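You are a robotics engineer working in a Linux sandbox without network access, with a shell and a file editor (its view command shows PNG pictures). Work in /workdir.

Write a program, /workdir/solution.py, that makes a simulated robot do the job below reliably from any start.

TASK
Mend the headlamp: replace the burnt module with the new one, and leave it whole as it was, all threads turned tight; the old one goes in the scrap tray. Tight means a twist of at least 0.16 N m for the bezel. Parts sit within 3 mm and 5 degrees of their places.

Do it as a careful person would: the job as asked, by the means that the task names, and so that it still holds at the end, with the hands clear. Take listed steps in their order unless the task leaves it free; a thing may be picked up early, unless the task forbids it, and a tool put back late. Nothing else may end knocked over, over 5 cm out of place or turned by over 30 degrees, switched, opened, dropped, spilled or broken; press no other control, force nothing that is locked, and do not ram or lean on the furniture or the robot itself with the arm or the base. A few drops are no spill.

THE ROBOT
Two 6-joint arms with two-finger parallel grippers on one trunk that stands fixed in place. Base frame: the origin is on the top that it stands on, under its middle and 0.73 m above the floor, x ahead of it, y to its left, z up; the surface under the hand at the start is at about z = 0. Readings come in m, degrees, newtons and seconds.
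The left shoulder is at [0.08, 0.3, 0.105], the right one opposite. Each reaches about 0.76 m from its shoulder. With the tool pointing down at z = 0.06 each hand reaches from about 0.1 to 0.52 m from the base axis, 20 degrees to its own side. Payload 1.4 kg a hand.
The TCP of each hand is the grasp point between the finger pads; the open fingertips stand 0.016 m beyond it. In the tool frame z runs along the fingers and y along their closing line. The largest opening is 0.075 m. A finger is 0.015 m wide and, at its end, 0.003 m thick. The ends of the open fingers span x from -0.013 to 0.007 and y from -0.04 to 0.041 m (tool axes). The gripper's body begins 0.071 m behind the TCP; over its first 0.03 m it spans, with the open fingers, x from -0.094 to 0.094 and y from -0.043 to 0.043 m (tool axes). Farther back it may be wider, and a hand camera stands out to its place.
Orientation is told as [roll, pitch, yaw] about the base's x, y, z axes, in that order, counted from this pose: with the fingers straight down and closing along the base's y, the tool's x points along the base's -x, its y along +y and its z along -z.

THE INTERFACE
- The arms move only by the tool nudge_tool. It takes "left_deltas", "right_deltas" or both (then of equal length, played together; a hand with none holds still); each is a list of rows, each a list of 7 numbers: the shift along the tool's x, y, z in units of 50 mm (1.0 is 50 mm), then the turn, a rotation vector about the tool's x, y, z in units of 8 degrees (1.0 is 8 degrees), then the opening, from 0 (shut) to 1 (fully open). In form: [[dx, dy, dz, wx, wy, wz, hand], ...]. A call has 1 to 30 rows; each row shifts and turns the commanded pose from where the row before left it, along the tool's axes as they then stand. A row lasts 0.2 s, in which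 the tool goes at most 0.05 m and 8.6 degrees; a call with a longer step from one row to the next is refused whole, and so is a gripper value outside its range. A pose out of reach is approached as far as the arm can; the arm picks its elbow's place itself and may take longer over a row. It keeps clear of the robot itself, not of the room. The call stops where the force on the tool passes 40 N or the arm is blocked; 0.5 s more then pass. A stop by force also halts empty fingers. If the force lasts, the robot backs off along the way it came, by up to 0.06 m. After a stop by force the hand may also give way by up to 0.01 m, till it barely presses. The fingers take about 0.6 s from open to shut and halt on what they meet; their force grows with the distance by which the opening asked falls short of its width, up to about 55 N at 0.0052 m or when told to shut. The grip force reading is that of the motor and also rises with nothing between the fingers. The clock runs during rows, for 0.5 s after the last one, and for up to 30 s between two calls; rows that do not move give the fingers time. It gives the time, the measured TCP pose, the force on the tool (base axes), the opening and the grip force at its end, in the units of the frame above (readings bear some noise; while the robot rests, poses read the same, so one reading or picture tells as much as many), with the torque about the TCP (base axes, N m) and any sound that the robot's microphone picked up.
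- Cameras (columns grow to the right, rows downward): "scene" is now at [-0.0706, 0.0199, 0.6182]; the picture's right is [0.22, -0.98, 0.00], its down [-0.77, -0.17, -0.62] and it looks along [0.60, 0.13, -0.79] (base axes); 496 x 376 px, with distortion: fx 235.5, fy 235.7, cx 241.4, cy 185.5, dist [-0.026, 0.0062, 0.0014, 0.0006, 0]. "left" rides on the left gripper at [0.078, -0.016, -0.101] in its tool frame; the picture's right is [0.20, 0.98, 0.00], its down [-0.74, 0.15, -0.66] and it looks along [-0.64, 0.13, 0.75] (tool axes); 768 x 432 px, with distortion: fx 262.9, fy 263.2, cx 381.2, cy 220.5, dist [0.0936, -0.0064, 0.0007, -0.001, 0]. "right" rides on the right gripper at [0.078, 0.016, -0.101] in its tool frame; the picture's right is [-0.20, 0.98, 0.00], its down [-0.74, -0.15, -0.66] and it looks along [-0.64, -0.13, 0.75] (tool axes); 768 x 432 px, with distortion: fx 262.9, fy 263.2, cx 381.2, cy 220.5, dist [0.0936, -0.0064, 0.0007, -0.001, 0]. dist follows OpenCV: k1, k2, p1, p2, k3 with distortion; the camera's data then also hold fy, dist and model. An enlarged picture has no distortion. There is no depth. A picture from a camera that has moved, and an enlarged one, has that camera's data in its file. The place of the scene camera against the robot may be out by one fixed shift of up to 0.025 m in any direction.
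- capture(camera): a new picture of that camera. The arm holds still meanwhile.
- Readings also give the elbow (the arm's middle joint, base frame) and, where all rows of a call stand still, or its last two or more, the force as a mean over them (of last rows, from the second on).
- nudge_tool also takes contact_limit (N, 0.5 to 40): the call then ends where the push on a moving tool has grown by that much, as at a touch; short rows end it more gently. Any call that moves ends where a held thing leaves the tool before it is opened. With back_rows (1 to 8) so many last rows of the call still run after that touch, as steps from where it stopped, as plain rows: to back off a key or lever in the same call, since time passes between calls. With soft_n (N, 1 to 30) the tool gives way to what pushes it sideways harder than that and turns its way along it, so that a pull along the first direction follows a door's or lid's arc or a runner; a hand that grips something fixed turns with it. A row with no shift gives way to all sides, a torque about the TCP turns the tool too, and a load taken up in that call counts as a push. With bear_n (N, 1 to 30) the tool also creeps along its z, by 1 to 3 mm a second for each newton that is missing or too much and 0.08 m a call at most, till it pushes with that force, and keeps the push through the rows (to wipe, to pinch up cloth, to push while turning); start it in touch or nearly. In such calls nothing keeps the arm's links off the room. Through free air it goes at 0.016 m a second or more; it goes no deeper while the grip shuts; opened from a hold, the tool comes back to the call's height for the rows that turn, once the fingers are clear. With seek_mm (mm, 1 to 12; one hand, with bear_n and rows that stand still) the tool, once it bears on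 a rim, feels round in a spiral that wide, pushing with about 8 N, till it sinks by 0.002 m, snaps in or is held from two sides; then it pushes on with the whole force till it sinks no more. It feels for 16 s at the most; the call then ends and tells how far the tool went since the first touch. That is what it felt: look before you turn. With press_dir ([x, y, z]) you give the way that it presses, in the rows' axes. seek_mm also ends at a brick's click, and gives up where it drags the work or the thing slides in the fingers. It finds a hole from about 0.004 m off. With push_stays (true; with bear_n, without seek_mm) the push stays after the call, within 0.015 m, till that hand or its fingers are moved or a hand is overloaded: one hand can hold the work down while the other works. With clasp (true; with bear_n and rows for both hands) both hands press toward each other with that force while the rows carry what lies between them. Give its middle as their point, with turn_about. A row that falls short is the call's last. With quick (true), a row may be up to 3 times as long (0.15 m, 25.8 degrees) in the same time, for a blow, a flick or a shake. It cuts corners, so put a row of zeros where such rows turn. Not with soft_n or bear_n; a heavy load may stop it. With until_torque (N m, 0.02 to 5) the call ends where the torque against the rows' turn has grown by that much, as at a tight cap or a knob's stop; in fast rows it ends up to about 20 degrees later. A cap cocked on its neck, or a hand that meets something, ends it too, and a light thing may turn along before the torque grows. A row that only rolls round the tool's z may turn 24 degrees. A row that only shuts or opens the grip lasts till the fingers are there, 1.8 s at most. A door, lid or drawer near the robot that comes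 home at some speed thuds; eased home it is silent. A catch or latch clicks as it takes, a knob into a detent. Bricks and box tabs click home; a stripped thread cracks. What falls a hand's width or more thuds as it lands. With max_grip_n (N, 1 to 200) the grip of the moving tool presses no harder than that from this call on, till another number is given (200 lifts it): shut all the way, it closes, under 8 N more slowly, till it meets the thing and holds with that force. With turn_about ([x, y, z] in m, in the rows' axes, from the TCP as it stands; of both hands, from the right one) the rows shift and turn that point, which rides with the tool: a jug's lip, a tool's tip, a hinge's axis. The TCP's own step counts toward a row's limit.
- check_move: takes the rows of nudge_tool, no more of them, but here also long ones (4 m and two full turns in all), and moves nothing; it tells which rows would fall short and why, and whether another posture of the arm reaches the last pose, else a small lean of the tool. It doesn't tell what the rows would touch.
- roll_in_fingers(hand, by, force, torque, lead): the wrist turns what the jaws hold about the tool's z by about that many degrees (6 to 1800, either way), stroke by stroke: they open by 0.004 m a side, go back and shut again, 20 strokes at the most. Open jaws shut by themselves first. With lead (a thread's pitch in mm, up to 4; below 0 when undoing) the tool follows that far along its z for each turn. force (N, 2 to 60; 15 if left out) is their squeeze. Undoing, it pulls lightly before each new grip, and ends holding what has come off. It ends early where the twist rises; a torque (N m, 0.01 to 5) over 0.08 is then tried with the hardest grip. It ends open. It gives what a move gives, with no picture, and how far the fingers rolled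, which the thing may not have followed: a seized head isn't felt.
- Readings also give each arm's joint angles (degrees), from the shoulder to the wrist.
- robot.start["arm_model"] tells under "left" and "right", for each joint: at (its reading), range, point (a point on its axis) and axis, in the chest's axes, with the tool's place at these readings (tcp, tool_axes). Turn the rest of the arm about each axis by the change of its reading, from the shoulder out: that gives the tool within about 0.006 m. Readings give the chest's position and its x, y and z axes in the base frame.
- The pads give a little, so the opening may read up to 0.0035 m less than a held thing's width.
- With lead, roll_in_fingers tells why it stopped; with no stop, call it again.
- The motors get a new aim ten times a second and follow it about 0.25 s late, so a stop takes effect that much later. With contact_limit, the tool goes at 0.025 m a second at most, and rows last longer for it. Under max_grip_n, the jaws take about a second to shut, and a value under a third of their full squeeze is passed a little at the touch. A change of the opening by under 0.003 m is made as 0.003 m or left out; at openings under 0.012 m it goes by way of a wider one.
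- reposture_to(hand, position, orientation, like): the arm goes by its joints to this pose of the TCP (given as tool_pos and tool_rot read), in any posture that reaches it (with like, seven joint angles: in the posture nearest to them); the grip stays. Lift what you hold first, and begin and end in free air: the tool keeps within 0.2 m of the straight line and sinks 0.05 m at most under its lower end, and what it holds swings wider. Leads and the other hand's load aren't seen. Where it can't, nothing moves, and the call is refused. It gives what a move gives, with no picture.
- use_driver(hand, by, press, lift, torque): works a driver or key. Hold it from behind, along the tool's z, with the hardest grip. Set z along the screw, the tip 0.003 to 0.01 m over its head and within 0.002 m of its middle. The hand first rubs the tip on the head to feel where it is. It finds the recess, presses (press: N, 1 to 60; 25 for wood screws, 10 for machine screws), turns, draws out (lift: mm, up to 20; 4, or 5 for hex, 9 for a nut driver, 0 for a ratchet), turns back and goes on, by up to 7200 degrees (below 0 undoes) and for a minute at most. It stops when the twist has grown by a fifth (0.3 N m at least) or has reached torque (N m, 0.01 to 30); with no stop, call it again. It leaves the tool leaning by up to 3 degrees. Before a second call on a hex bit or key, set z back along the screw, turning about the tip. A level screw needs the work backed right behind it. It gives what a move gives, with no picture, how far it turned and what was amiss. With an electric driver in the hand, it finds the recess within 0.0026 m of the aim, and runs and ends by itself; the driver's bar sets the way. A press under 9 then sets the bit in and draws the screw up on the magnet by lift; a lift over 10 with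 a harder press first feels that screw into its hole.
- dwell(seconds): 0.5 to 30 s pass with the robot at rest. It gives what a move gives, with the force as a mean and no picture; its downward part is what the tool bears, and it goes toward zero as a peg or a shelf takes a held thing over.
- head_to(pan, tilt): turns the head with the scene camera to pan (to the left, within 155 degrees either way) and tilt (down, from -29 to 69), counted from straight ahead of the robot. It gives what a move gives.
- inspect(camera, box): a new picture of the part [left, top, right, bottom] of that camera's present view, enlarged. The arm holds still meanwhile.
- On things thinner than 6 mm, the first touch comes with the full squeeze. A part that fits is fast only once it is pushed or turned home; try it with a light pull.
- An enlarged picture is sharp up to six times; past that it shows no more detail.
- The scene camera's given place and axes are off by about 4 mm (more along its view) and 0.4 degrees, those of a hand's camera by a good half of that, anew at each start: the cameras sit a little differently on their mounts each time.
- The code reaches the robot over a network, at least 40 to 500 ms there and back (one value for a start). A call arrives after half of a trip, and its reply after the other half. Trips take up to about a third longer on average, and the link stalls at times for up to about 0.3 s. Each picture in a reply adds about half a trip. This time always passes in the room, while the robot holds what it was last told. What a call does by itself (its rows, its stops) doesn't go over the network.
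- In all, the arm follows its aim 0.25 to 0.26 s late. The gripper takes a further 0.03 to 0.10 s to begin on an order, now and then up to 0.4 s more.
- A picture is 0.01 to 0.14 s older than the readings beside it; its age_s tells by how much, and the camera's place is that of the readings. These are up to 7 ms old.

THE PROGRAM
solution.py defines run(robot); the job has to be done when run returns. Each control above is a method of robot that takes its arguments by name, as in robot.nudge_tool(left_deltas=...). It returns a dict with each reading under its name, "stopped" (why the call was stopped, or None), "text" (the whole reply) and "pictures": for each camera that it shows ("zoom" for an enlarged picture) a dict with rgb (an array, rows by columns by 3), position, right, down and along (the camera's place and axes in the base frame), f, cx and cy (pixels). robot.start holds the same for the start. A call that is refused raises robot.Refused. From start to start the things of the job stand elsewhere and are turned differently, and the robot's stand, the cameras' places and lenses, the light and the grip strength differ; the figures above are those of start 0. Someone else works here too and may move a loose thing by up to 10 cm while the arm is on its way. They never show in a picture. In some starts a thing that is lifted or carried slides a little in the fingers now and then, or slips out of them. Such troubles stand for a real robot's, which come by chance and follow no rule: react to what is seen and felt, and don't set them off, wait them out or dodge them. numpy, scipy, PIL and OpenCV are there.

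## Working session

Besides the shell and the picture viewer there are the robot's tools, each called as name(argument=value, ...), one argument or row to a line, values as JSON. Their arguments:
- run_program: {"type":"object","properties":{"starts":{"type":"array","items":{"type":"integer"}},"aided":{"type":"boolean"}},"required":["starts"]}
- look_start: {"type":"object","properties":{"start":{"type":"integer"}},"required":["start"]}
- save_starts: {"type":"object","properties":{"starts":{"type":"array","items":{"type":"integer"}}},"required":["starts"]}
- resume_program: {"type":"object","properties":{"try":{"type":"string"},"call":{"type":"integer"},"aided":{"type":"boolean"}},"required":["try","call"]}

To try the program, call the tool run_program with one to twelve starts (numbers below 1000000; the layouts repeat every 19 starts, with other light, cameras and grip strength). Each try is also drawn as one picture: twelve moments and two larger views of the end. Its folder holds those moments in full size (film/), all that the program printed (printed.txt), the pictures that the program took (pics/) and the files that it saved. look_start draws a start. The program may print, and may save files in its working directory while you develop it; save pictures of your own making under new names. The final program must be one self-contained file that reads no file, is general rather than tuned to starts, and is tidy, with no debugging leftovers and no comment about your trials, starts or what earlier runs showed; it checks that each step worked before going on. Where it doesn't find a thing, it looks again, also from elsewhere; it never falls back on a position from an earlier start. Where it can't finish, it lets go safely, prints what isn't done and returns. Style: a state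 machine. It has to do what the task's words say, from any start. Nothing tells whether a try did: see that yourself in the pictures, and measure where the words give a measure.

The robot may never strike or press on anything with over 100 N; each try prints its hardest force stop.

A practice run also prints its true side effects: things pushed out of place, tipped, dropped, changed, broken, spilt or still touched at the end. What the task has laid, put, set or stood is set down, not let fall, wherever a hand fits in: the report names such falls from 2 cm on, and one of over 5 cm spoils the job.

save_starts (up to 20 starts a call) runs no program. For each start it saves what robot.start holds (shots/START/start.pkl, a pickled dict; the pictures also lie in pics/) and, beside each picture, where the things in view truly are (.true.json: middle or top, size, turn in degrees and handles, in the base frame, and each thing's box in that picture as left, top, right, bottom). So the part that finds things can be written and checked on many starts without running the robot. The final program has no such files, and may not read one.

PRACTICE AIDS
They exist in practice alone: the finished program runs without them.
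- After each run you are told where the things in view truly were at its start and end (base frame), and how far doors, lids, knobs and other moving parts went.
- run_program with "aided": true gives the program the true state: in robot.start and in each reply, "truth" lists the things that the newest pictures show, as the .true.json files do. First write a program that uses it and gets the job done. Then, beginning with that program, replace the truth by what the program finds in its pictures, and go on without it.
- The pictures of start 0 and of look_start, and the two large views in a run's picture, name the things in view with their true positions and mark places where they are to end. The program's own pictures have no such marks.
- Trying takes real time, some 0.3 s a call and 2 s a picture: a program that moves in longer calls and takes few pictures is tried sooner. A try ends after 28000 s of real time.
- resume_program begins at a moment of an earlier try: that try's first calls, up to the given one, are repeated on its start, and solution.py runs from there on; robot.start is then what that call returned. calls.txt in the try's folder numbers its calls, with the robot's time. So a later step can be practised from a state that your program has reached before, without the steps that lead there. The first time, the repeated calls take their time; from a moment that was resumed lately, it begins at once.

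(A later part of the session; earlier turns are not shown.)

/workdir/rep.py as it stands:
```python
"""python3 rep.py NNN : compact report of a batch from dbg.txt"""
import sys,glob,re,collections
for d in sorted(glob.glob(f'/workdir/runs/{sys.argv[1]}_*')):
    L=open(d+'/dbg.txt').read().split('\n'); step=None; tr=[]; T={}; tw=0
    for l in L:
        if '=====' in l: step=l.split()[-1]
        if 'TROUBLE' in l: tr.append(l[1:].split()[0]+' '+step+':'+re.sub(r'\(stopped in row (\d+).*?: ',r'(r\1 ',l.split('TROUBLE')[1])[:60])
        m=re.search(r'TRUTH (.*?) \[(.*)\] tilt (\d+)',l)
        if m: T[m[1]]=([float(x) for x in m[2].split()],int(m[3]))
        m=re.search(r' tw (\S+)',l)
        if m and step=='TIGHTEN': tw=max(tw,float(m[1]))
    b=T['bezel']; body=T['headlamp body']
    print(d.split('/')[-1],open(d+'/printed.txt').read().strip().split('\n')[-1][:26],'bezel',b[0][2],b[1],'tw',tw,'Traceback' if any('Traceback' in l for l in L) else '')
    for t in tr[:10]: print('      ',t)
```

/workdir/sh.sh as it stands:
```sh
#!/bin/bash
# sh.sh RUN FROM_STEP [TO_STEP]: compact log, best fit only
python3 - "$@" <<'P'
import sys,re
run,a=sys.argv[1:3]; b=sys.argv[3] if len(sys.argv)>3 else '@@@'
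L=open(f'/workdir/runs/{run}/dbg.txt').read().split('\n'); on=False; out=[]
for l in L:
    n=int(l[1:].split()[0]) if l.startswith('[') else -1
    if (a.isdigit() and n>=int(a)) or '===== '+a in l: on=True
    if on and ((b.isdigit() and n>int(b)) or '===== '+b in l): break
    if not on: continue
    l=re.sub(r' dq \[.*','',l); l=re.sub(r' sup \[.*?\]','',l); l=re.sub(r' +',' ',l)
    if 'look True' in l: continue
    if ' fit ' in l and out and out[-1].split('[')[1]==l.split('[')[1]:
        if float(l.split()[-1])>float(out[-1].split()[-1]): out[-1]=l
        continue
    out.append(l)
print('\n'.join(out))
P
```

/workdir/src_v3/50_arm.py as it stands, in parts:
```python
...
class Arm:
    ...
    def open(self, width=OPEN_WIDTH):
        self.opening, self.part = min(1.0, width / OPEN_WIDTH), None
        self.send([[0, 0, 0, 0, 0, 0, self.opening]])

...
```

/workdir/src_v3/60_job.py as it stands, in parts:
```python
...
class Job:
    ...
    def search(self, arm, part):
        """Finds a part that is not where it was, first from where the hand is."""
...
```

run_program(
  starts=[229,230,231,232,233,234,235,236,237,238,239,240],
  aided=true,
)

```text
start 229: the program ran to its end; ended at 527 s after 400 calls; force stops 0; side effects: none; picture: runs/041_start229/film.png
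truly, at the start (base frame, m): new module middle [0.392, -0.086, 0.023], turned -175.0 degrees; lens middle [0.27, -0.05, 0.08], turned -90.0 degrees; bezel middle [0.27, -0.05, 0.067], turned -90.0 degrees; scrap tray top [0.365, 0.135, 0.016], turned -90.0 degrees; scrap tray middle [0.365, 0.135, 0.022], turned -90.0 degrees; headlamp board middle [0.315, -0.05, 0.012], turned -90.0 degrees; headlamp body middle [0.269, -0.05, 0.031], turned -90.0 degrees; headlamp leaflet middle [0.583, -0.05, 0.133], turned -90.0 degrees
truly, at the end (base frame, m): new module middle [0.27, -0.05, 0.054], turned -99.0 degrees; reflector middle [0.269, -0.05, 0.067], turned -90.0 degrees; lens middle [0.27, -0.05, 0.08], turned -91.0 degrees; bezel middle [0.27, -0.05, 0.067], turned 55.0 degrees; burnt module middle [0.367, 0.135, 0.027], turned -117.0 degrees; scrap tray top [0.365, 0.135, 0.016], turned -90.0 degrees; scrap tray middle [0.365, 0.135, 0.022], turned -90.0 degrees; headlamp body middle [0.269, -0.05, 0.031], turned -91.0 degrees; headlamp board middle [0.315, -0.05, 0.012], turned -90.0 degrees
The headlamp is mended and the burnt module is in the scrap tray.

start 230: the program ran to its end; ended at 569 s after 407 calls; force stops 0; side effects: none; picture: runs/041_start230/film.png
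truly, at the start (base frame, m): new module middle [0.424, -0.172, 0.023], turned -56.0 degrees; lens middle [0.32, 0.0, 0.08], turned -90.0 degrees; bezel middle [0.32, 0.0, 0.067], turned -90.0 degrees; scrap tray top [0.415, 0.185, 0.016], turned -90.0 degrees; scrap tray middle [0.415, 0.185, 0.022], turned -90.0 degrees; headlamp board middle [0.365, 0.0, 0.012], turned -90.0 degrees; headlamp body middle [0.319, 0.0, 0.031], turned -90.0 degrees; headlamp leaflet middle [0.633, 0.0, 0.133], turned -90.0 degrees
truly, at the end (base frame, m): lens middle [0.32, 0.0, 0.08], turned -91.0 degrees; bezel middle [0.32, 0.0, 0.067], turned 30.0 degrees; burnt module middle [0.416, 0.185, 0.027], turned -58.0 degrees; scrap tray top [0.415, 0.185, 0.016], turned -90.0 degrees; scrap tray middle [0.415, 0.185, 0.022], turned -90.0 degrees; headlamp body middle [0.319, 0.0, 0.031], turned -91.0 degrees; headlamp board middle [0.365, 0.0, 0.012], turned -90.0 degrees
The headlamp is mended and the burnt module is in the scrap tray.

start 231: the program ran to its end; ended at 565 s after 389 calls; force stops 0; side effects: none; picture: runs/041_start231/film.png
truly, at the start (base frame, m): new module middle [0.386, -0.207, 0.023], turned 118.0 degrees; lens middle [0.27, -0.05, 0.08], turned -90.0 degrees; bezel middle [0.27, -0.05, 0.067], turned -90.0 degrees; scrap tray top [0.374, -0.081, 0.016], turned -142.0 degrees; scrap tray middle [0.374, -0.081, 0.022], turned -142.0 degrees; headlamp board middle [0.315, -0.05, 0.012], turned -90.0 degrees; headlamp body middle [0.269, -0.05, 0.031], turned -90.0 degrees; headlamp leaflet middle [0.583, -0.05, 0.133], turned -90.0 degrees
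truly, at the end (base frame, m): new module middle [0.27, -0.051, 0.054], turned 150.0 degrees; lens middle [0.269, -0.051, 0.08], turned -91.0 degrees; bezel middle [0.27, -0.05, 0.067], turned -28.0 degrees; burnt module middle [0.375, -0.082, 0.027], turned -165.0 degrees; scrap tray top [0.374, -0.081, 0.016], turned -142.0 degrees; scrap tray middle [0.374, -0.081, 0.022], turned -142.0 degrees; headlamp body middle [0.269, -0.05, 0.031], turned -91.0 degrees; headlamp board middle [0.315, -0.05, 0.012], turned -90.0 degrees; headlamp leaflet middle [0.583, -0.05, 0.133], turned -90.0 degrees
The headlamp is mended and the burnt module is in the scrap tray.

start 232: the program ran to its end; ended at 590 s after 397 calls; force stops 0; side effects: none; picture: runs/041_start232/film.png
truly, at the start (base frame, m): new module middle [0.329, -0.15, 0.023], turned 168.0 degrees; lens middle [0.22, 0.0, 0.08], turned -90.0 degrees; bezel middle [0.22, 0.0, 0.067], turned -90.0 degrees; scrap tray top [0.316, 0.021, 0.016], turned -118.0 degrees; scrap tray middle [0.316, 0.021, 0.022], turned -118.0 degrees; headlamp leaflet middle [0.533, 0.0, 0.133], turned -90.0 degrees; headlamp board middle [0.265, 0.0, 0.012], turned -90.0 degrees; headlamp body middle [0.219, 0.0, 0.031], turned -90.0 degrees
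truly, at the end (base frame, m): lens middle [0.219, 0.0, 0.08], turned -119.0 degrees; bezel middle [0.22, 0.0, 0.067], turned 22.0 degrees; burnt module middle [0.317, 0.019, 0.027], turned -134.0 degrees; scrap tray top [0.316, 0.021, 0.016], turned -118.0 degrees; scrap tray middle [0.316, 0.021, 0.022], turned -118.0 degrees; headlamp body middle [0.219, 0.0, 0.031], turned -91.0 degrees; headlamp board middle [0.265, 0.0, 0.012], turned -90.0 degrees; headlamp leaflet middle [0.533, 0.0, 0.133], turned -90.0 degrees
Trying to put in the new module: the new module is not between the fingers.
The headlamp is mended and the burnt module is in the scrap tray.

start 233: the program ran to its end; ended at 553 s after 387 calls; force stops 0; side effects: none; picture: runs/041_start233/film.png
truly, at the start (base frame, m): new module middle [0.471, -0.144, 0.023], turned 138.0 degrees; lens middle [0.32, -0.05, 0.08], turned -90.0 degrees; bezel middle [0.32, -0.05, 0.067], turned -90.0 degrees; scrap tray top [0.415, 0.135, 0.016], turned -90.0 degrees; scrap tray middle [0.415, 0.135, 0.022], turned -90.0 degrees; headlamp board middle [0.365, -0.05, 0.012], turned -90.0 degrees; headlamp body middle [0.319, -0.05, 0.031], turned -90.0 degrees; headlamp leaflet middle [0.633, -0.05, 0.133], turned -90.0 degrees
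truly, at the end (base frame, m): new module middle [0.319, -0.05, 0.054], turned 160.0 degrees; reflector middle [0.319, -0.05, 0.067], turned -91.0 degrees; lens middle [0.319, -0.05, 0.08], turned -90.0 degrees; bezel middle [0.32, -0.05, 0.067], turned 31.0 degrees; burnt module middle [0.416, 0.135, 0.027], turned -60.0 degrees; scrap tray top [0.415, 0.135, 0.016], turned -90.0 degrees; scrap tray middle [0.415, 0.135, 0.022], turned -90.0 degrees; headlamp body middle [0.319, -0.05, 0.031], turned -91.0 degrees; headlamp board middle [0.365, -0.05, 0.012], turned -90.0 degrees
The headlamp is mended and the burnt module is in the scrap tray.

start 234: the program ran to its end; ended at 666 s after 520 calls; force stops 0; side effects: none; picture: runs/041_start234/film.png
truly, at the start (base frame, m): new module middle [0.434, -0.12, 0.023], turned -35.0 degrees; lens middle [0.32, -0.05, 0.08], turned -90.0 degrees; bezel middle [0.32, -0.05, 0.067], turned -90.0 degrees; scrap tray top [0.415, 0.135, 0.016], turned -90.0 degrees; scrap tray middle [0.415, 0.135, 0.022], turned -90.0 degrees; headlamp board middle [0.365, -0.05, 0.012], turned -90.0 degrees; headlamp body middle [0.319, -0.05, 0.031], turned -90.0 degrees; headlamp leaflet middle [0.633, -0.05, 0.133], turned -90.0 degrees
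truly, at the end (base frame, m): new module middle [0.319, -0.05, 0.054], turned -17.0 degrees; lens middle [0.319, -0.05, 0.08], turned -180.0 degrees; bezel middle [0.32, -0.05, 0.067], turned 30.0 degrees; burnt module middle [0.416, 0.133, 0.027], turned -59.0 degrees; scrap tray top [0.415, 0.135, 0.016], turned -90.0 degrees; scrap tray middle [0.415, 0.135, 0.022], turned -90.0 degrees; headlamp body middle [0.319, -0.05, 0.031], turned -91.0 degrees; headlamp board middle [0.365, -0.05, 0.012], turned -90.0 degrees
Trying to take off the reflector and lens: the reflector and lens has shifted in the fingers.
Trying to free the hands: the lens has come off the reflector.
Trying to put back the reflector and lens: the reflector is not seen under the lens.
Trying to free the hands: the lens has come off the reflector.
The headlamp is mended and the burnt module is in the scrap tray.

start 235: the program ran to its end; ended at 1290 s after 840 calls; force stops 0; side effects: none; picture: runs/041_start235/film.png
truly, at the start (base frame, m): new module middle [0.428, -0.112, 0.023], turned 96.0 degrees; lens middle [0.32, 0.0, 0.08], turned -90.0 degrees; bezel middle [0.32, 0.0, 0.067], turned -90.0 degrees; scrap tray top [0.415, 0.185, 0.016], turned -90.0 degrees; scrap tray middle [0.415, 0.185, 0.022], turned -90.0 degrees; headlamp board middle [0.365, 0.0, 0.012], turned -90.0 degrees; headlamp body middle [0.319, 0.0, 0.031], turned -90.0 degrees; headlamp leaflet middle [0.633, 0.0, 0.133], turned -90.0 degrees
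truly, at the end (base frame, m): new module middle [0.321, 0.0, 0.054], turned 117.0 degrees; reflector middle [0.297, 0.064, 0.025], turned -62.0 degrees; lens middle [0.295, 0.064, 0.038], turned 21.0 degrees; bezel middle [0.242, 0.082, 0.036], turned 29.0 degrees; burnt module middle [0.416, 0.183, 0.027], turned -91.0 degrees; scrap tray top [0.415, 0.185, 0.016], turned -90.0 degrees; scrap tray middle [0.415, 0.185, 0.022], turned -90.0 degrees; headlamp body middle [0.319, 0.0, 0.031], turned -89.0 degrees; headlamp board middle [0.365, 0.0, 0.012], turned -90.0 degrees
Trying to put back the reflector and lens: the reflector is not seen under the lens.
Trying to free the hands: the lens has come off the reflector.
Trying to put the lens back on the reflector: the reflector does not stand as it seemed to.
Trying to stand up what has toppled: the reflector does not lie as it seemed to.
Trying to put the lens back on the reflector: the reflector does not stand as it seemed to.
Trying to stand up what has toppled: the reflector does not lie as it seemed to.
Trying to put the lens back on the reflector: the reflector does not stand as it seemed to.
Trying to stand up what has toppled: the reflector does not lie as it seemed to.
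Trying to put the lens back on the reflector: the reflector has toppled.
Trying to stand up what has toppled: the reflector does not lie as it seemed to.
Trying to put the lens back on the reflector: the reflector does not stand as it seemed to.
Trying to stand up what has toppled: the reflector does not lie as it seemed to.
Trying to put the lens back on the reflector: the reflector does not stand as it seemed to.
Trying to stand up what has toppled: the reflector does not lie as it seemed to.
Trying to put back the reflector and lens: the reflector and lens does not stand as it seemed to.
Trying to stand up what has toppled: the reflector and lens does not lie as it seemed to.
Trying to put back the reflector and lens: the reflector and lens does not stand as it seemed to.
Trying to stand up what has toppled: the reflector and lens does not lie as it seemed to.
Trying to put back the reflector and lens: the reflector and lens does not stand as it seemed to.
Trying to stand up what has toppled: the reflector and lens does not lie as it seemed to.
Not done: put back the reflector and lens; put back the bezel; screw the bezel tight; draw the hands clear.

start 236: the program ran to its end; ended at 846 s after 410 calls; force stops 0; side effects: none; picture: runs/041_start236/film.png
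truly, at the start (base frame, m): new module middle [0.386, -0.207, 0.023], turned 70.0 degrees; lens middle [0.32, 0.0, 0.08], turned -90.0 degrees; bezel middle [0.32, 0.0, 0.067], turned -90.0 degrees; scrap tray top [0.441, -0.015, 0.016], turned -73.0 degrees; scrap tray middle [0.441, -0.015, 0.022], turned -73.0 degrees; headlamp board middle [0.365, 0.0, 0.012], turned -90.0 degrees; headlamp body middle [0.319, 0.0, 0.031], turned -90.0 degrees; headlamp leaflet middle [0.633, 0.0, 0.133], turned -90.0 degrees
truly, at the end (base frame, m): new module middle [0.386, -0.207, 0.023], turned 70.0 degrees; reflector middle [0.429, 0.05, 0.029], turned 158.0 degrees; lens middle [0.396, 0.102, 0.02], turned -68.0 degrees; bezel middle [0.241, 0.082, 0.036], turned 25.0 degrees; burnt module middle [0.319, 0.0, 0.054], turned -91.0 degrees; scrap tray top [0.441, -0.015, 0.016], turned -73.0 degrees; headlamp body middle [0.318, -0.001, 0.031], turned -90.0 degrees; headlamp board middle [0.365, 0.0, 0.012], turned -90.0 degrees; scrap tray middle [0.441, -0.015, 0.022], turned -73.0 degrees
Trying to take off the reflector and lens: the lens has come off the reflector.
Trying to put the lens back on the reflector: the reflector has toppled.
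Trying to stand up what has toppled: the reflector has toppled.
Trying to stand up what has toppled: the reflector has toppled.
Trying to stand up what has toppled: the reflector has toppled.
Trying to stand up what has toppled: the reflector has toppled.
Trying to stand up what has toppled: the reflector has toppled.
Trying to stand up what has toppled: the reflector has toppled.
Trying to stand up what has toppled: the reflector has toppled.
Trying to stand up what has toppled: the reflector has toppled.
Trying to stand up what has toppled: the reflector has toppled.
Not done: stand up what has toppled; put the lens back on the reflector; put the burnt module in the scrap tray; put in the new module; put back the reflector and lens; put back the bezel; screw the bezel tight; draw the hands clear.

start 237: the program ran to its end; ended at 715 s after 420 calls; force stops 0; side effects: none; picture: runs/041_start237/film.png
truly, at the start (base frame, m): new module middle [0.363, -0.085, 0.023], turned -82.0 degrees; lens middle [0.27, -0.1, 0.08], turned -90.0 degrees; bezel middle [0.27, -0.1, 0.067], turned -90.0 degrees; scrap tray top [0.365, 0.085, 0.016], turned -90.0 degrees; scrap tray middle [0.365, 0.085, 0.022], turned -90.0 degrees; headlamp board middle [0.315, -0.1, 0.012], turned -90.0 degrees; headlamp body middle [0.269, -0.1, 0.031], turned -90.0 degrees; headlamp leaflet middle [0.583, -0.1, 0.133], turned -90.0 degrees
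truly, at the end (base frame, m): new module middle [0.27, -0.1, 0.054], turned -77.0 degrees; reflector middle [0.269, -0.1, 0.067], turned -92.0 degrees; lens middle [0.269, -0.1, 0.08], turned -90.0 degrees; bezel middle [0.27, -0.1, 0.067], turned 35.0 degrees; burnt module middle [0.365, 0.084, 0.027], turned -71.0 degrees; scrap tray top [0.365, 0.085, 0.016], turned -90.0 degrees; headlamp body middle [0.269, -0.1, 0.031], turned -91.0 degrees; headlamp board middle [0.315, -0.1, 0.012], turned -90.0 degrees; scrap tray middle [0.365, 0.085, 0.022], turned -90.0 degrees; headlamp leaflet middle [0.583, -0.1, 0.133], turned -90.0 degrees
Trying to put the burnt module in the scrap tray: the left arm stopped (stopped in row 4 (left hand): the held thing left the tool; the commanded pose is now the measured one).
The headlamp is mended and the burnt module is in the scrap tray.

start 238: the program ran to its end; ended at 503 s after 367 calls; force stops 0; side effects: none; picture: runs/041_start238/film.png
truly, at the start (base frame, m): new module middle [0.42, -0.013, 0.023], turned 131.0 degrees; lens middle [0.32, 0.05, 0.08], turned -90.0 degrees; bezel middle [0.32, 0.05, 0.067], turned -90.0 degrees; scrap tray top [0.415, 0.235, 0.016], turned -90.0 degrees; scrap tray middle [0.415, 0.235, 0.022], turned -90.0 degrees; headlamp board middle [0.365, 0.05, 0.012], turned -90.0 degrees; headlamp body middle [0.319, 0.05, 0.031], turned -90.0 degrees; headlamp leaflet middle [0.633, 0.05, 0.133], turned -90.0 degrees
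truly, at the end (base frame, m): lens middle [0.318, 0.05, 0.08], turned -91.0 degrees; bezel middle [0.32, 0.05, 0.067], turned 29.0 degrees; burnt module middle [0.417, 0.236, 0.027], turned -55.0 degrees; scrap tray top [0.415, 0.235, 0.016], turned -90.0 degrees; scrap tray middle [0.415, 0.235, 0.022], turned -90.0 degrees; headlamp body middle [0.319, 0.05, 0.031], turned -91.0 degrees; headlamp board middle [0.365, 0.05, 0.012], turned -90.0 degrees
The headlamp is mended and the burnt module is in the scrap tray.

start 239: the program ran to its end; ended at 733 s after 430 calls; force stops 0; side effects: none; picture: runs/041_start239/film.png
truly, at the start (base frame, m): new module middle [0.455, -0.046, 0.023], turned 101.0 degrees; lens middle [0.32, 0.0, 0.08], turned -90.0 degrees; bezel middle [0.32, 0.0, 0.067], turned -90.0 degrees; scrap tray top [0.415, 0.185, 0.016], turned -90.0 degrees; scrap tray middle [0.415, 0.185, 0.022], turned -90.0 degrees; headlamp board middle [0.365, 0.0, 0.012], turned -90.0 degrees; headlamp body middle [0.319, 0.0, 0.031], turned -90.0 degrees; headlamp leaflet middle [0.633, 0.0, 0.133], turned -90.0 degrees
truly, at the end (base frame, m): new module middle [0.319, 0.0, 0.054], turned 115.0 degrees; lens middle [0.319, 0.0, 0.08], turned -87.0 degrees; bezel middle [0.32, 0.0, 0.067], turned 35.0 degrees; burnt module middle [0.417, 0.185, 0.027], turned -54.0 degrees; scrap tray top [0.415, 0.185, 0.016], turned -90.0 degrees; scrap tray middle [0.415, 0.185, 0.022], turned -90.0 degrees; headlamp body middle [0.319, 0.0, 0.031], turned -91.0 degrees; headlamp board middle [0.365, 0.0, 0.012], turned -90.0 degrees
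The headlamp is mended and the burnt module is in the scrap tray.

start 240: the program ran to its end; ended at 637 s after 403 calls; force stops 0; side effects: none; picture: runs/041_start240/film.png
truly, at the start (base frame, m): new module middle [0.392, -0.011, 0.023], turned 138.0 degrees; lens middle [0.32, 0.0, 0.08], turned -90.0 degrees; bezel middle [0.32, 0.0, 0.067], turned -90.0 degrees; scrap tray top [0.415, 0.185, 0.016], turned -90.0 degrees; scrap tray middle [0.415, 0.185, 0.022], turned -90.0 degrees; headlamp board middle [0.365, 0.0, 0.012], turned -90.0 degrees; headlamp body middle [0.319, 0.0, 0.031], turned -90.0 degrees; headlamp leaflet middle [0.633, 0.0, 0.133], turned -90.0 degrees
truly, at the end (base frame, m): lens middle [0.32, 0.001, 0.08], turned -90.0 degrees; bezel middle [0.32, 0.0, 0.067], turned 26.0 degrees; burnt module middle [0.417, 0.184, 0.027], turned 5.0 degrees; scrap tray top [0.415, 0.185, 0.016], turned -90.0 degrees; scrap tray middle [0.415, 0.185, 0.022], turned -90.0 degrees; headlamp body middle [0.319, 0.0, 0.031], turned -91.0 degrees; headlamp board middle [0.365, 0.0, 0.012], turned -90.0 degrees
The headlamp is mended and the burnt module is in the scrap tray.
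```

```bash
cd /workdir && python3 rep.py 041
```

```text
041_start229 The headlamp is mended and bezel 43.0 0 tw 0.37 
041_start230 The headlamp is mended and bezel 43.0 0 tw 0.41 
041_start231 The headlamp is mended and bezel 43.0 0 tw 0.35 
041_start232 The headlamp is mended and bezel 43.0 0 tw 0.36 
       177 FIT_NEW: the new module is not between the fingers
041_start233 The headlamp is mended and bezel 43.0 0 tw 0.37 
041_start234 The headlamp is mended and bezel 43.0 0 tw 0.38 
       125 PARK_OPTICS: the reflector and lens has shifted in the fingers
       138 RECOVER: the lens has come off the reflector
       293 FIT_OPTICS: the reflector is not seen under the lens
       305 RECOVER: the lens has come off the reflector
041_start235 Not done: put back the ref bezel 12.0 0 tw 0 
       257 FIT_OPTICS: the reflector is not seen under the lens
       271 RECOVER: the lens has come off the reflector
       326 JOIN_OPTICS: the reflector does not stand as it seemed to
       349 RIGHT: the reflector does not lie as it seemed to
       386 JOIN_OPTICS: the reflector does not stand as it seemed to
       410 RIGHT: the reflector does not lie as it seemed to
       445 JOIN_OPTICS: the reflector does not stand as it seemed to
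       461 RIGHT: the reflector does not lie as it seemed to
       499 JOIN_OPTICS: the reflector has toppled
       509 RIGHT: the reflector does not lie as it seemed to
041_start236 Not done: stand up what ha bezel 12.0 0 tw 0 
       151 PARK_OPTICS: the lens has come off the reflector
       176 JOIN_OPTICS: the reflector has toppled
       202 RIGHT: the reflector has toppled
       228 RIGHT: the reflector has toppled
       254 RIGHT: the reflector has toppled
       280 RIGHT: the reflector has toppled
       305 RIGHT: the reflector has toppled
       331 RIGHT: the reflector has toppled
       356 RIGHT: the reflector has toppled
       382 RIGHT: the reflector has toppled
041_start237 The headlamp is mended and bezel 43.0 0 tw 0.36 
       170 SCRAP_OLD: the left arm stopped (r4 the held thing left the tool; the 
041_start238 The headlamp is mended and bezel 43.0 0 tw 0.37 
041_start239 The headlamp is mended and bezel 43.0 0 tw 0.37 
041_start240 The headlamp is mended and bezel 43.0 0 tw 0.38 
```

```bash
cd /workdir; ./sh.sh 041_start235 FIT_OPTICS 300 | grep -vE "nospot|TRUTH (head|scrap|burnt|new|bezel)" | cut -c1-135 | head -75
```

```text
[231 330s] ===== FIT_OPTICS
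[231 330s] PLAN reflector and lens left lean 10 0
[232 336s] move r foot [ 309.0 -396.8 150.4] tilt 0.2 spin 0 err [-1.9 2.8 0.4] F [-1.4, 1.2, -2.3] tw 0.01 w 0.0409
[233 339s] move l foot [237.7 159.9 66.2] tilt 0.2 spin 0 err [-3.0 0.0 -3.2] F [0.4, -0.3, 1.4] tw 0.02 w 0.0399
[234 340s] open l foot [237.8 160.3 66.0] tilt 0.3 spin 0 err [-2.9 0.4 -3.4] F [-0.6, -0.1, 0.3] tw 0.01 w 0.0629 0.1
[236 340s] fit reflector and lens [240.9 159.8 12.0] tilt [-0.1 0.0] share 0.95
[237 342s] move l foot [238.5 159.9 63.0] tilt 0.2 spin 0 err [-2.3 0.1 -2.4] F [0.1, -0.2, 1.5] tw 0.02 w 0.0629
[238 344s] move l foot [238.9 160.1 13.6] tilt 0.2 spin 0 err [-1.9 0.3 1.6] F [-0.8, 0.8, 6.5] tw -0.02 w 0.0629
[239 347s] shake l foot [240.7 159.0 13.4] tilt 0.2 spin 0 err [-0.2 -0.8 1.4] F [-1.5, 1.2, 0.7] tw 0.0 w 0.0629
[241 347s] fit reflector and lens [240.7 159.7 12.6] tilt [-0.4 0.2] share 0.85
[242 350s] TRUTH reflector [240.0 160.0 12.0] tilt 0 yaw -76.0
[242 350s] TRUTH lens [240.0 159.0 29.0] tilt 0 yaw -76.0
[242 350s] close l foot [240.8 158.7 12.9] tilt 0.3 spin 0 err [-0.4 -1.0 1.4] F [-1.1, 0.3, 0.5] tw -0.02 w 0.034 14.2
[243 352s] TRUTH reflector [240.0 160.0 74.0] tilt 0 yaw -76.0
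[243 352s] TRUTH lens [240.0 160.0 91.0] tilt 0 yaw -76.0
[243 352s] move l foot [241.5 159.0 75.4] tilt 0.1 spin 0 err [0.8 0.3 0.8] F [-0.5, 0.4, -2.5] tw 0.0 w 0.034
[245 352s] fit reflector and lens [240.2 159.7 74.8] tilt [-0.1 0.0] share 0.81
[247 352s] fit reflector's foot [240.1 159.7 75.2] tilt [-0.1 -0.0] share 0.95
[248 356s] TRUTH reflector [298.0 64.0 12.0] tilt 5 yaw -61.0
[248 356s] TRUTH lens [321.0 0.0 87.0] tilt 1 yaw -88.0
[248 356s] move l foot [320.6 -1.1 72.6] tilt 0.3 spin 0 err [ 0.5 -0.9 -1.9] F [0.7, -0.6, -0.2] tw -0.04 w 0.0334
[249 357s] TRUTH lens [321.0 0.0 82.0] tilt 1 yaw -88.0
[249 357s] move l foot [320.5 -0.8 67.6] tilt 0.2 spin 0 err [ 0.4 -0.6 -2.4] F [-0.9, 2.1, -1.0] tw -0.04 w 0.0334
[250 360s] TRUTH lens [320.0 1.0 83.0] tilt 1 yaw -88.0
[250 360s] shake l foot [320.6 1.0 68.9] tilt 0.2 spin 0 err [ 0.6 1.0 -1.1] F [-0.5, -0.2, 0.2] tw 0.04 w 0.0334
[252 360s] fit reflector and lens [320.5 2.0 67.2] tilt [-0.6 -1.1] share 0.63
[252 360s] fit neck [320.0 0.4 43.5] tilt [-0.0 -0.0] share 1.00
[253 364s] TRUTH lens [320.0 -1.0 85.0] tilt 1 yaw -88.0
[253 364s] shake l foot [320.8 0.2 68.5] tilt 0.3 spin 0 err [ 0.8 -0.1 -1.5] F [0.2, -0.8, -0.5] tw 0.03 w 0.0334
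[255 364s] fit reflector and lens [319.8 1.0 68.9] tilt [ 0.5 -0.6] share 0.61
[255 364s] fit neck [320.2 0.6 43.5] tilt [-0.1 -0.0] share 1.00
[257 364s] fit reflector's foot [320.7 0.8 68.9] tilt [ 0.5 -0.6] share 0.32
[257 364s] !!!! TROUBLE the reflector is not seen under the lens
[257 364s] ===== RECOVER
[258 366s] TRUTH lens [320.0 0.0 91.0] tilt 0 yaw -88.0
[258 366s] move l foot [319.8 1.0 75.5] tilt 0.4 spin 0 err [ 0.1 -0.2 1.0] F [0.2, 0.1, -1.4] tw 0.01 w 0.0334
[259 368s] TRUTH lens [320.0 0.0 117.0] tilt 0 yaw -88.0
[259 368s] move l foot [319.3 0.8 73.6] tilt 0.2 spin 0 err [-0.5 -0.6 -0.9] F [-3.4, 4.6, -2.1] tw -0.05 w 0.0334
[260 369s] TRUTH lens [242.0 -58.0 119.0] tilt 0 yaw -102.0
[260 369s] move l foot [241.7 -57.9 77.3] tilt 0.2 spin 0 err [0.5 2.2 2.7] F [-0.3, 1.4, 0.1] tw 0.02 w 0.0334
[261 371s] TRUTH lens [243.0 -59.0 60.0] tilt 0 yaw -102.0
[261 371s] move l foot [242.3 -59.3 17.8] tilt 0.3 spin 0 err [1.1 0.9 0.8] F [0.5, -3.0, 1.3] tw 0.0 w 0.0334
[262 372s] TRUTH lens [242.0 -59.0 59.0] tilt 0 yaw -102.0
[262 372s] close l foot [241.1 -58.4 43.5] tilt 0.2 spin 0 err [ 0.1 1.6 -0.4] F [-0.6, 1.7, 0.2] tw -0.01 w 0.0336 6.7
[263 376s] TRUTH lens [243.0 -59.0 26.0] tilt 0 yaw -102.0
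[263 376s] move l foot [241.3 -59.4 10.8] tilt 0.2 spin 0 err [0.3 0.7 1.2] F [0.4, -0.6, -0.2] tw 0.0 w 0.0336
[264 377s] TRUTH lens [243.0 -59.0 12.0] tilt 0 yaw -102.0
[264 377s] open l foot [241.4 -59.6 10.7] tilt 0.3 spin 0 err [0.3 0.5 1.1] F [-0.1, -0.3, 0.8] tw -0.02 w 0.0517 0.0
[265 379s] move l foot [241.3 -58.1 69.7] tilt 0.2 spin 0 err [-0.1 1.5 0.6] F [-1.4, 2.7, -1.9] tw 0.02 w 0.0517
[267 379s] fit reflector and lens [238.4 -52.6 11.6] tilt [-0.0 0.0] share 0.09
[269 379s] fit reflector [237.9 -54.3 13.5] tilt [-0.1 -0.0] share 0.23
[271 379s] fit lens [242.7 -59.4 11.3] tilt [0.0 0.0] share 0.99
[271 379s] !!!! TROUBLE the lens has come off the reflector
[271 379s] ===== RECOVER
[271 379s] ===== JOIN_OPTICS
[271 379s] PLAN reflector left lean 0 0
[272 384s] move l foot [243.0 159.8 70.8] tilt 0.4 spin 0 err [2.1 0.1 1.3] F [1.8, -1.7, 1.2] tw 0.01 w 0.0517
[273 385s] open l foot [242.3 160.3 70.9] tilt 0.3 spin 0 err [1.5 0.6 1.3] F [1.4, -0.5, 0.1] tw -0.04 w 0.0636 0.1
[275 385s] fit reflector [244.4 137.8 11.5] tilt [0.0 0.0] share 0.19
[276 385s] find reflector 276 None
[277 389s] move l foot [302.6 382.2 149.5] tilt 0.3 spin 0 err [ 0.4 1.9 -0.5] F [-2.5, -1.3, -1.9] tw -0.02 w 0.0636
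[278 389s] find reflector 278 None
[279 393s] move l foot [250.4 108.4 169.0] tilt 0.5 spin 0 err [-1.0 0.1 -1.0] F [-2.9, 2.5, -2.9] tw 0.02 w 0.0636
[280 393s] find reflector 280 None
[281 396s] move l foot [251.2 109.5 170.9] tilt 0.4 spin 60 err [-0.2 1.2 0.9] F [1.6, -1.6, 1.3] tw -0.02 w 0.0636
[282 396s] find reflector 282 None
[283 401s] move l foot [250.8 108.7 171.1] tilt 0.3 spin -60 err [-0.6 0.4 1.1] F [2.1, -1.7, 1.5] tw -0.02 w 0.0636
[284 401s] find reflector 284 None
[285 405s] move l foot [302.7 379.8 151.1] tilt 0.0 spin 0 err [ 0.5 -0.6 1.1] F [-2.6, -1.0, -2.4] tw 0.0 w 0.0636
[286 408s] move r foot [ 246.2 -121.1 167.9] tilt 0.1 spin 0 err [-2.2 2.2 -2.1] F [-0.2, -2.0, -1.7] tw 0.0 w 0.0409
[287 408s] find reflector 287 None
[288 411s] move r foot [ 248.3 -121.9 171.4] tilt 0.4 spin 60 err [-0.1 1.4 1.4] F [1.5, 2.1, 0.6] tw 0.04 w 0.0409
[289 411s] find reflector 289 ('array', array([301.5, 64.5, 12.0]))
[289 411s] PLAN reflector left lean 0 30
[290 415s] move r foot [ 309.4 -398.8 149.1] tilt 0.6 spin 0 err [-1.5 0.8 -0.9] F [-1.1, 1.3, -1.5] tw -0.05 w 0.0409
```

```bash
cd /workdir && ./sh.sh 041_start236 PARK_OPTICS 202 | grep -vE "nospot|TRUTH (head|scrap|burnt|new|bezel)|find .*None" | cut -c1-135 | head -75
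```

```text
[119 247s] ===== PARK_OPTICS
[119 247s] PLAN reflector and lens left lean 10 0
[120 250s] move l foot [319.7 0.1 96.3] tilt 0.3 spin 0 err [-1.6 1.0 1.0] F [-3.2, 2.8, -2.1] tw 0.02 w 0.0637
[121 252s] open l foot [319.8 0.1 96.4] tilt 0.3 spin 0 err [-1.5 1.0 1.1] F [-2.3, 1.8, -0.4] tw -0.01 w 0.0637 0.1
[123 252s] fit neck's side [319.5 -0.5 42.8] tilt [-0.0 -0.0] share 0.95
[125 252s] fit reflector and lens [319.6 -1.6 53.8] tilt [-0.7 0.4] share 0.80
[126 255s] move l foot [317.3 0.1 96.1] tilt 0.1 spin 0 err [-2.4 1.7 0.9] F [2.2, -2.7, 1.2] tw -0.03 w 0.0637
[127 258s] move l foot [318.7 -2.7 55.1] tilt 0.2 spin 0 err [-1.0 -1.1 1.3] F [-2.2, 1.4, 0.0] tw -0.01 w 0.0637
[128 261s] shake l foot [319.5 -2.0 54.1] tilt 0.1 spin 0 err [-0.2 -0.4 0.4] F [1.7, -1.1, -0.2] tw 0.0 w 0.0637
[130 261s] fit neck's side [319.6 -0.0 43.3] tilt [ 0.0 -0.1] share 0.99
[132 261s] fit reflector and lens [319.7 -1.3 54.6] tilt [-0.7 0.6] share 0.89
[133 267s] TRUTH reflector [320.0 -1.0 55.0] tilt 0 yaw -90.0
[133 267s] TRUTH lens [319.0 0.0 72.0] tilt 0 yaw -88.0
[133 267s] close l foot [320.3 -1.8 54.2] tilt 0.3 spin 0 err [ 0.0 -1.1 0.4] F [-0.2, -0.1, -0.1] tw 0.01 w 0.034 15.8
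[134 268s] TRUTH reflector [319.0 0.0 74.0] tilt 0 yaw -90.0
[134 268s] TRUTH lens [319.0 0.0 91.0] tilt 0 yaw -88.0
[134 268s] move l foot [320.0 -1.9 73.5] tilt 0.2 spin 0 err [-0.3 -0.2 -0.5] F [-3.4, 3.1, -1.2] tw 0.0 w 0.034
[135 268s] TRUTH reflector [320.0 -1.0 75.0] tilt 0 yaw -90.0
[135 268s] TRUTH lens [319.0 0.0 92.0] tilt 0 yaw -88.0
[136 268s] TRUTH lens [320.0 0.0 92.0] tilt 0 yaw -88.0
[136 268s] fit reflector and lens [320.7 -1.4 74.2] tilt [-0.7 0.5] share 0.93
[138 268s] fit reflector's foot [320.2 -1.1 75.0] tilt [-0.5 0.5] share 1.00
[139 273s] TRUTH reflector [369.0 75.0 5.0] tilt 90 yaw -22.0
[139 273s] TRUTH lens [395.0 98.0 87.0] tilt 4 yaw -69.0
[139 273s] move l foot [395.8 100.4 74.7] tilt 0.2 spin 0 err [-0.3 0.4 0.7] F [-2.9, 1.5, -2.0] tw 0.01 w 0.0335
[140 275s] TRUTH reflector [429.0 50.0 8.0] tilt 90 yaw 158.0
[140 275s] TRUTH lens [395.0 98.0 39.0] tilt 4 yaw -69.0
[140 275s] move l foot [395.9 99.7 26.3] tilt 0.2 spin 0 err [-0.2 -0.3 0.3] F [0.2, 0.2, 0.9] tw -0.03 w 0.0335
[142 275s] fit reflector and lens [394.8 96.9 23.2] tilt [1.0 3.2] share 0.67
[143 277s] TRUTH lens [396.0 102.0 34.0] tilt 1 yaw -68.0
[143 277s] move l foot [396.1 101.3 17.7] tilt 0.2 spin 0 err [ 0.1 1.4 -0.3] F [1.6, -0.9, -0.2] tw 0.01 w 0.0335
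[144 279s] TRUTH lens [396.0 102.0 27.0] tilt 1 yaw -68.0
[144 279s] move l foot [395.6 100.5 10.5] tilt 0.2 spin 0 err [-0.4 0.7 -0.0] F [0.5, 0.6, 1.2] tw -0.03 w 0.0335
[145 280s] TRUTH lens [396.0 102.0 12.0] tilt 0 yaw -68.0
[145 280s] open l foot [395.6 100.7 10.4] tilt 0.2 spin 0 err [-0.4 0.8 -0.1] F [-1.0, 1.3, 0.6] tw 0.0 w 0.0516 0.1
[146 282s] move l foot [396.1 101.4 64.2] tilt 0.3 spin 0 err [ 0.5 0.9 -0.9] F [-0.7, 0.6, -1.4] tw 0.0 w 0.0516
[149 282s] fit reflector [391.0 103.7 13.3] tilt [-0.1 0.1] share 0.28
[151 282s] fit lens [395.9 102.3 10.3] tilt [-0.0 0.1] share 0.99
[151 282s] !!!! TROUBLE the lens has come off the reflector
[151 282s] ===== RECOVER
[152 287s] move l foot [395.7 102.8 79.5] tilt 0.3 spin 0 err [ 0.2 0.9 -2.4] F [-3.3, 1.6, -1.6] tw 0.01 w 0.0516
[152 287s] ===== JOIN_OPTICS
[152 287s] PLAN reflector left lean 10 0
[153 289s] move l foot [396.2 103.7 80.2] tilt 0.2 spin 0 err [ 0.5 1.0 -1.7] F [1.8, -1.0, 0.6] tw 0.0 w 0.0516
[154 291s] move l foot [319.3 -0.1 85.8] tilt 0.1 spin 0 err [-0.4 1.2 -0.0] F [-2.2, 3.4, -1.0] tw 0.07 w 0.0516
[155 292s] open l foot [319.2 -0.2 85.9] tilt 0.1 spin 0 err [-0.5 1.1 0.1] F [-1.4, 1.5, 0.1] tw 0.01 w 0.0636 0.1
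[157 292s] fit neck's side [319.7 -0.3 42.9] tilt [-0.0 -0.1] share 0.99
[160 292s] fit reflector [306.4 12.0 52.3] tilt [-0.8 -4.0] share 0.44
[162 301s] move l foot [310.1 383.2 148.9] tilt 0.3 spin 0 err [-1.7 -0.2 -1.1] F [-3.3, -1.8, -2.7] tw -0.02 w 0.0636
[164 305s] move l foot [257.0 107.3 169.8] tilt 1.8 spin 0 err [ 0.2 -0.4 0.1] F [-2.0, 2.3, -3.2] tw 0.04 w 0.0636
[166 309s] move l foot [256.3 107.3 170.4] tilt 1.2 spin 60 err [-0.5 -0.4 0.6] F [1.0, -0.2, -0.4] tw 0.03 w 0.0636
[168 314s] move l foot [256.7 106.9 171.2] tilt 1.4 spin -60 err [-0.2 -0.9 1.4] F [2.1, -1.1, 1.7] tw -0.02 w 0.0636
[170 319s] move l foot [309.8 383.8 149.0] tilt 0.5 spin 0 err [-2.0 0.4 -1.0] F [-1.7, -1.0, -0.9] tw 0.06 w 0.0636
[171 322s] move r foot [ 254.9 -118.5 168.9] tilt 2.0 spin 0 err [-0.2 -0.2 -0.7] F [-2.3, -2.1, -2.5] tw -0.04 w 0.075
[173 326s] move r foot [ 255.0 -118.7 170.1] tilt 1.7 spin 60 err [-0.1 -0.4 0.3] F [1.8, 1.8, 1.1] tw 0.04 w 0.075
[175 331s] move r foot [ 254.7 -117.9 169.5] tilt 1.4 spin -60 err [-0.4 0.4 -0.3] F [0.1, 1.7, 1.5] tw -0.02 w 0.075
[176 331s] find toppled reflector 176 ('array', array([ 409.5, -209.5, 12.0]))
[176 331s] !!!! TROUBLE the reflector has toppled
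[176 331s] ===== RECOVER
[176 331s] ===== RIGHT
[177 337s] move r foot [ 409.0 -211.2 60.2] tilt 0.2 spin -90 err [-0.6 -1.6 -0.1] F [-3.3, -0.4, 0.1] tw -0.03 w 0.075
[179 340s] move r foot [ 409.0 -209.6 60.2] tilt 0.2 spin -30 err [-0.4 -0.1 -0.1] F [-4.8, -1.2, -1.7] tw 0.02 w 0.075
[181 344s] move r foot [ 409.7 -208.7 57.9] tilt 0.1 spin 30 err [ 0.2 0.7 -2.4] F [3.2, 1.4, 1.8] tw 0.07 w 0.075
[183 346s] move r foot [ 409.4 -208.8 57.9] tilt 0.3 spin 30 err [-0.0 0.4 -2.4] F [-0.8, -0.5, -1.0] tw 0.02 w 0.075
[184 349s] move r foot [ 410.4 -209.0 58.2] tilt 0.2 spin 90 err [ 1.0 0.5 -2.1] F [2.7, 1.4, 1.3] tw 0.06 w 0.075
[187 353s] move r foot [ 408.7 -208.5 59.1] tilt 0.7 spin 90 err [-1.2 0.4 -1.2] F [-4.0, 0.4, -0.5] tw -0.01 w 0.075
[188 357s] move r foot [ 317.9 -397.9 149.3] tilt 0.3 spin 0 err [-1.1 -1.3 -0.7] F [-2.2, 0.5, -2.3] tw -0.05 w 0.075
[190 361s] move l foot [256.3 106.9 170.4] tilt 2.0 spin 0 err [-0.5 -0.8 0.7] F [-2.0, 2.5, -2.2] tw -0.04 w 0.0636
[192 365s] move l foot [255.6 108.9 171.1] tilt 1.1 spin 60 err [-1.2 1.1 1.2] F [0.6, -1.6, 1.5] tw 0.03 w 0.0636
[194 370s] move l foot [256.6 107.9 171.7] tilt 1.2 spin -60 err [-0.3 0.2 1.9] F [1.8, -1.2, 0.4] tw -0.04 w 0.0636
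[196 375s] move l foot [308.5 384.1 150.2] tilt 0.6 spin 0 err [-3.3 0.7 0.2] F [-2.6, -2.2, -2.4] tw 0.05 w 0.0636
[197 378s] move r foot [ 255.1 -118.7 169.2] tilt 1.8 spin 0 err [ 0.1 -0.4 -0.4] F [-1.8, -1.0, -0.7] tw -0.01 w 0.075
[199 382s] move r foot [ 254.6 -119.9 169.4] tilt 1.5 spin 60 err [-0.5 -1.5 -0.3] F [1.5, 2.2, 1.6] tw 0.01 w 0.075
[201 387s] move r foot [ 255.3 -118.7 169.6] tilt 1.3 spin -60 err [ 0.2 -0.3 -0.2] F [0.8, 1.5, 0.6] tw -0.05 w 0.075
[202 387s] find toppled reflector 202 ('array', array([ 456.5, -213.5, 12.0]))
```

```bash
cd /workdir && cat > t_slide2.py <<'E'
"""change of part height relative to the hand while held, from the truth"""
import sys,glob,re,collections
W={'bezel':(.044,.048),'lens':(.032,.0355),'reflector':(.032,.0355),'new module':(.021,.025),'burnt module':(.021,.025)}
picks=collections.Counter()
for d in sorted(sum((glob.glob(f'/workdir/runs/{b}_*') for b in sys.argv[1:]),[])):
    T={}; held=None; ev=[]; step=''
    for l in open(d+'/dbg.txt'):
        if '=====' in l: step=l.split()[-1]
        m=re.search(r'TRUTH (.*?) \[(.*)\] tilt (\d+)',l)
        if m: T[m[1]]=[float(x) for x in m[2].split()]+[int(m[3])]
        m=re.search(r'\] (close|move|shake|open) (\w) foot \[(.*?)\].* w (\S+)',l)
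        if 'held thing left' in l and 'TROUBLE' in l and held: ev.append(f"{step[:11]} OUT {list(held)} n{l[1:].split()[0]}"); held=None
        if not m or step in('UNSCREW','TIGHTEN','RECOVER'): 
            if step=='RECOVER': held=None
            continue
        f=[float(x) for x in m[3].split()]; w=float(m[4])
        if m[1]=='close':
            held={k:T[k][2]-f[2] for k,(a,b) in W.items() if k in T and a<w<b and abs(T[k][0]-f[0])+abs(T[k][1]-f[1])<12}; picks[step]+=1; k0=0
        elif m[1]=='open': held=None
        elif held and m[1]=='move':
            k0+=1; dz={k:T[k][2]-f[2]-z for k,z in held.items()}
            if min(dz.values())<-3.6: ev.append(f"{step[:11]} mv{k0} "+' '.join(f'{k[:4]} {v:.0f}' for k,v in dz.items())+f" w{w*1000:.1f} n{l[1:].split()[0]}"); held={k:T[k][2]-f[2] for k in held if dz[k]>-20}
    if ev: print(d.split('/')[-1][:3],d.split('start')[-1],' | '.join(ev))
print(picks)
E
python3 t_slide2.py 022 024 029 032 041 | cut -c1-260
```

```text
022 0 FIT_NEW mv5 new  -4 w22.9 n200
022 18 PARK_OPTICS mv1 lens -1 refl -16 w34.1 n131 | PARK_OPTICS mv2 lens -2 refl -56 w33.5 n134
022 5 PARK_BEZEL mv4 beze -9 w45.7 n106 | PARK_OPTICS mv2 lens -8 refl -7 w33.7 n129
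022 8 FIT_NEW mv2 new  -4 w22.9 n190
029 207 FIT_NEW mv2 new  -4 w22.8 n203
029 211 FIT_NEW mv3 new  -4 w23.0 n201
029 213 FIT_OPTICS mv1 lens -24 refl -31 w35.3 n208
029 214 FIT_NEW mv2 new  -5 w23.0 n201
029 215 FIT_OPTICS mv1 lens -5 refl -5 w33.7 n213
029 217 FIT_NEW mv2 new  -5 w22.7 n190
029 218 FIT_BEZEL mv10 beze -6 w45.5 n621
032 207 FIT_OPTICS OUT ['lens', 'reflector'] n217
032 221 FIT_OPTICS OUT ['lens', 'reflector'] n227
032 222 FIT_OPTICS mv1 lens -2 refl -4 w33.6 n196
032 224 FIT_OPTICS OUT ['lens', 'reflector'] n216 | FIT_OPTICS mv3 lens -4 refl -4 w34.2 n240
032 226 SCRAP_OLD OUT ['burnt module'] n174 | FIT_NEW mv1 new  -4 w22.8 n214 | FIT_OPTICS mv1 lens -0 refl -64 w33.6 n268 | FIT_OPTICS mv1 lens -1 refl -62 w33.7 n322
032 227 FIT_NEW OUT ['new module'] n180 | FIT_NEW OUT ['new module'] n195
041 230 FIT_NEW mv3 new  -5 w22.7 n212
041 234 PARK_OPTICS mv1 lens -7 refl -20 w34.4 n123 | FIT_OPTICS mv1 lens -0 refl -61 w33.2 n289 | JOIN_OPTICS mv2 lens -4 w33.5 n323
041 235 FIT_OPTICS mv2 lens -2 refl -60 w33.4 n248
041 236 PARK_OPTICS mv2 lens -6 refl -70 w33.5 n139
041 237 SCRAP_OLD OUT ['burnt module'] n170
Counter({'FIT_OPTICS': 67, 'PARK_BEZEL': 60, 'SCRAP_OLD': 60, 'PARK_OPTICS': 59, 'FIT_NEW': 59, 'FIT_BEZEL': 55, 'JOIN_OPTICS': 5})
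```

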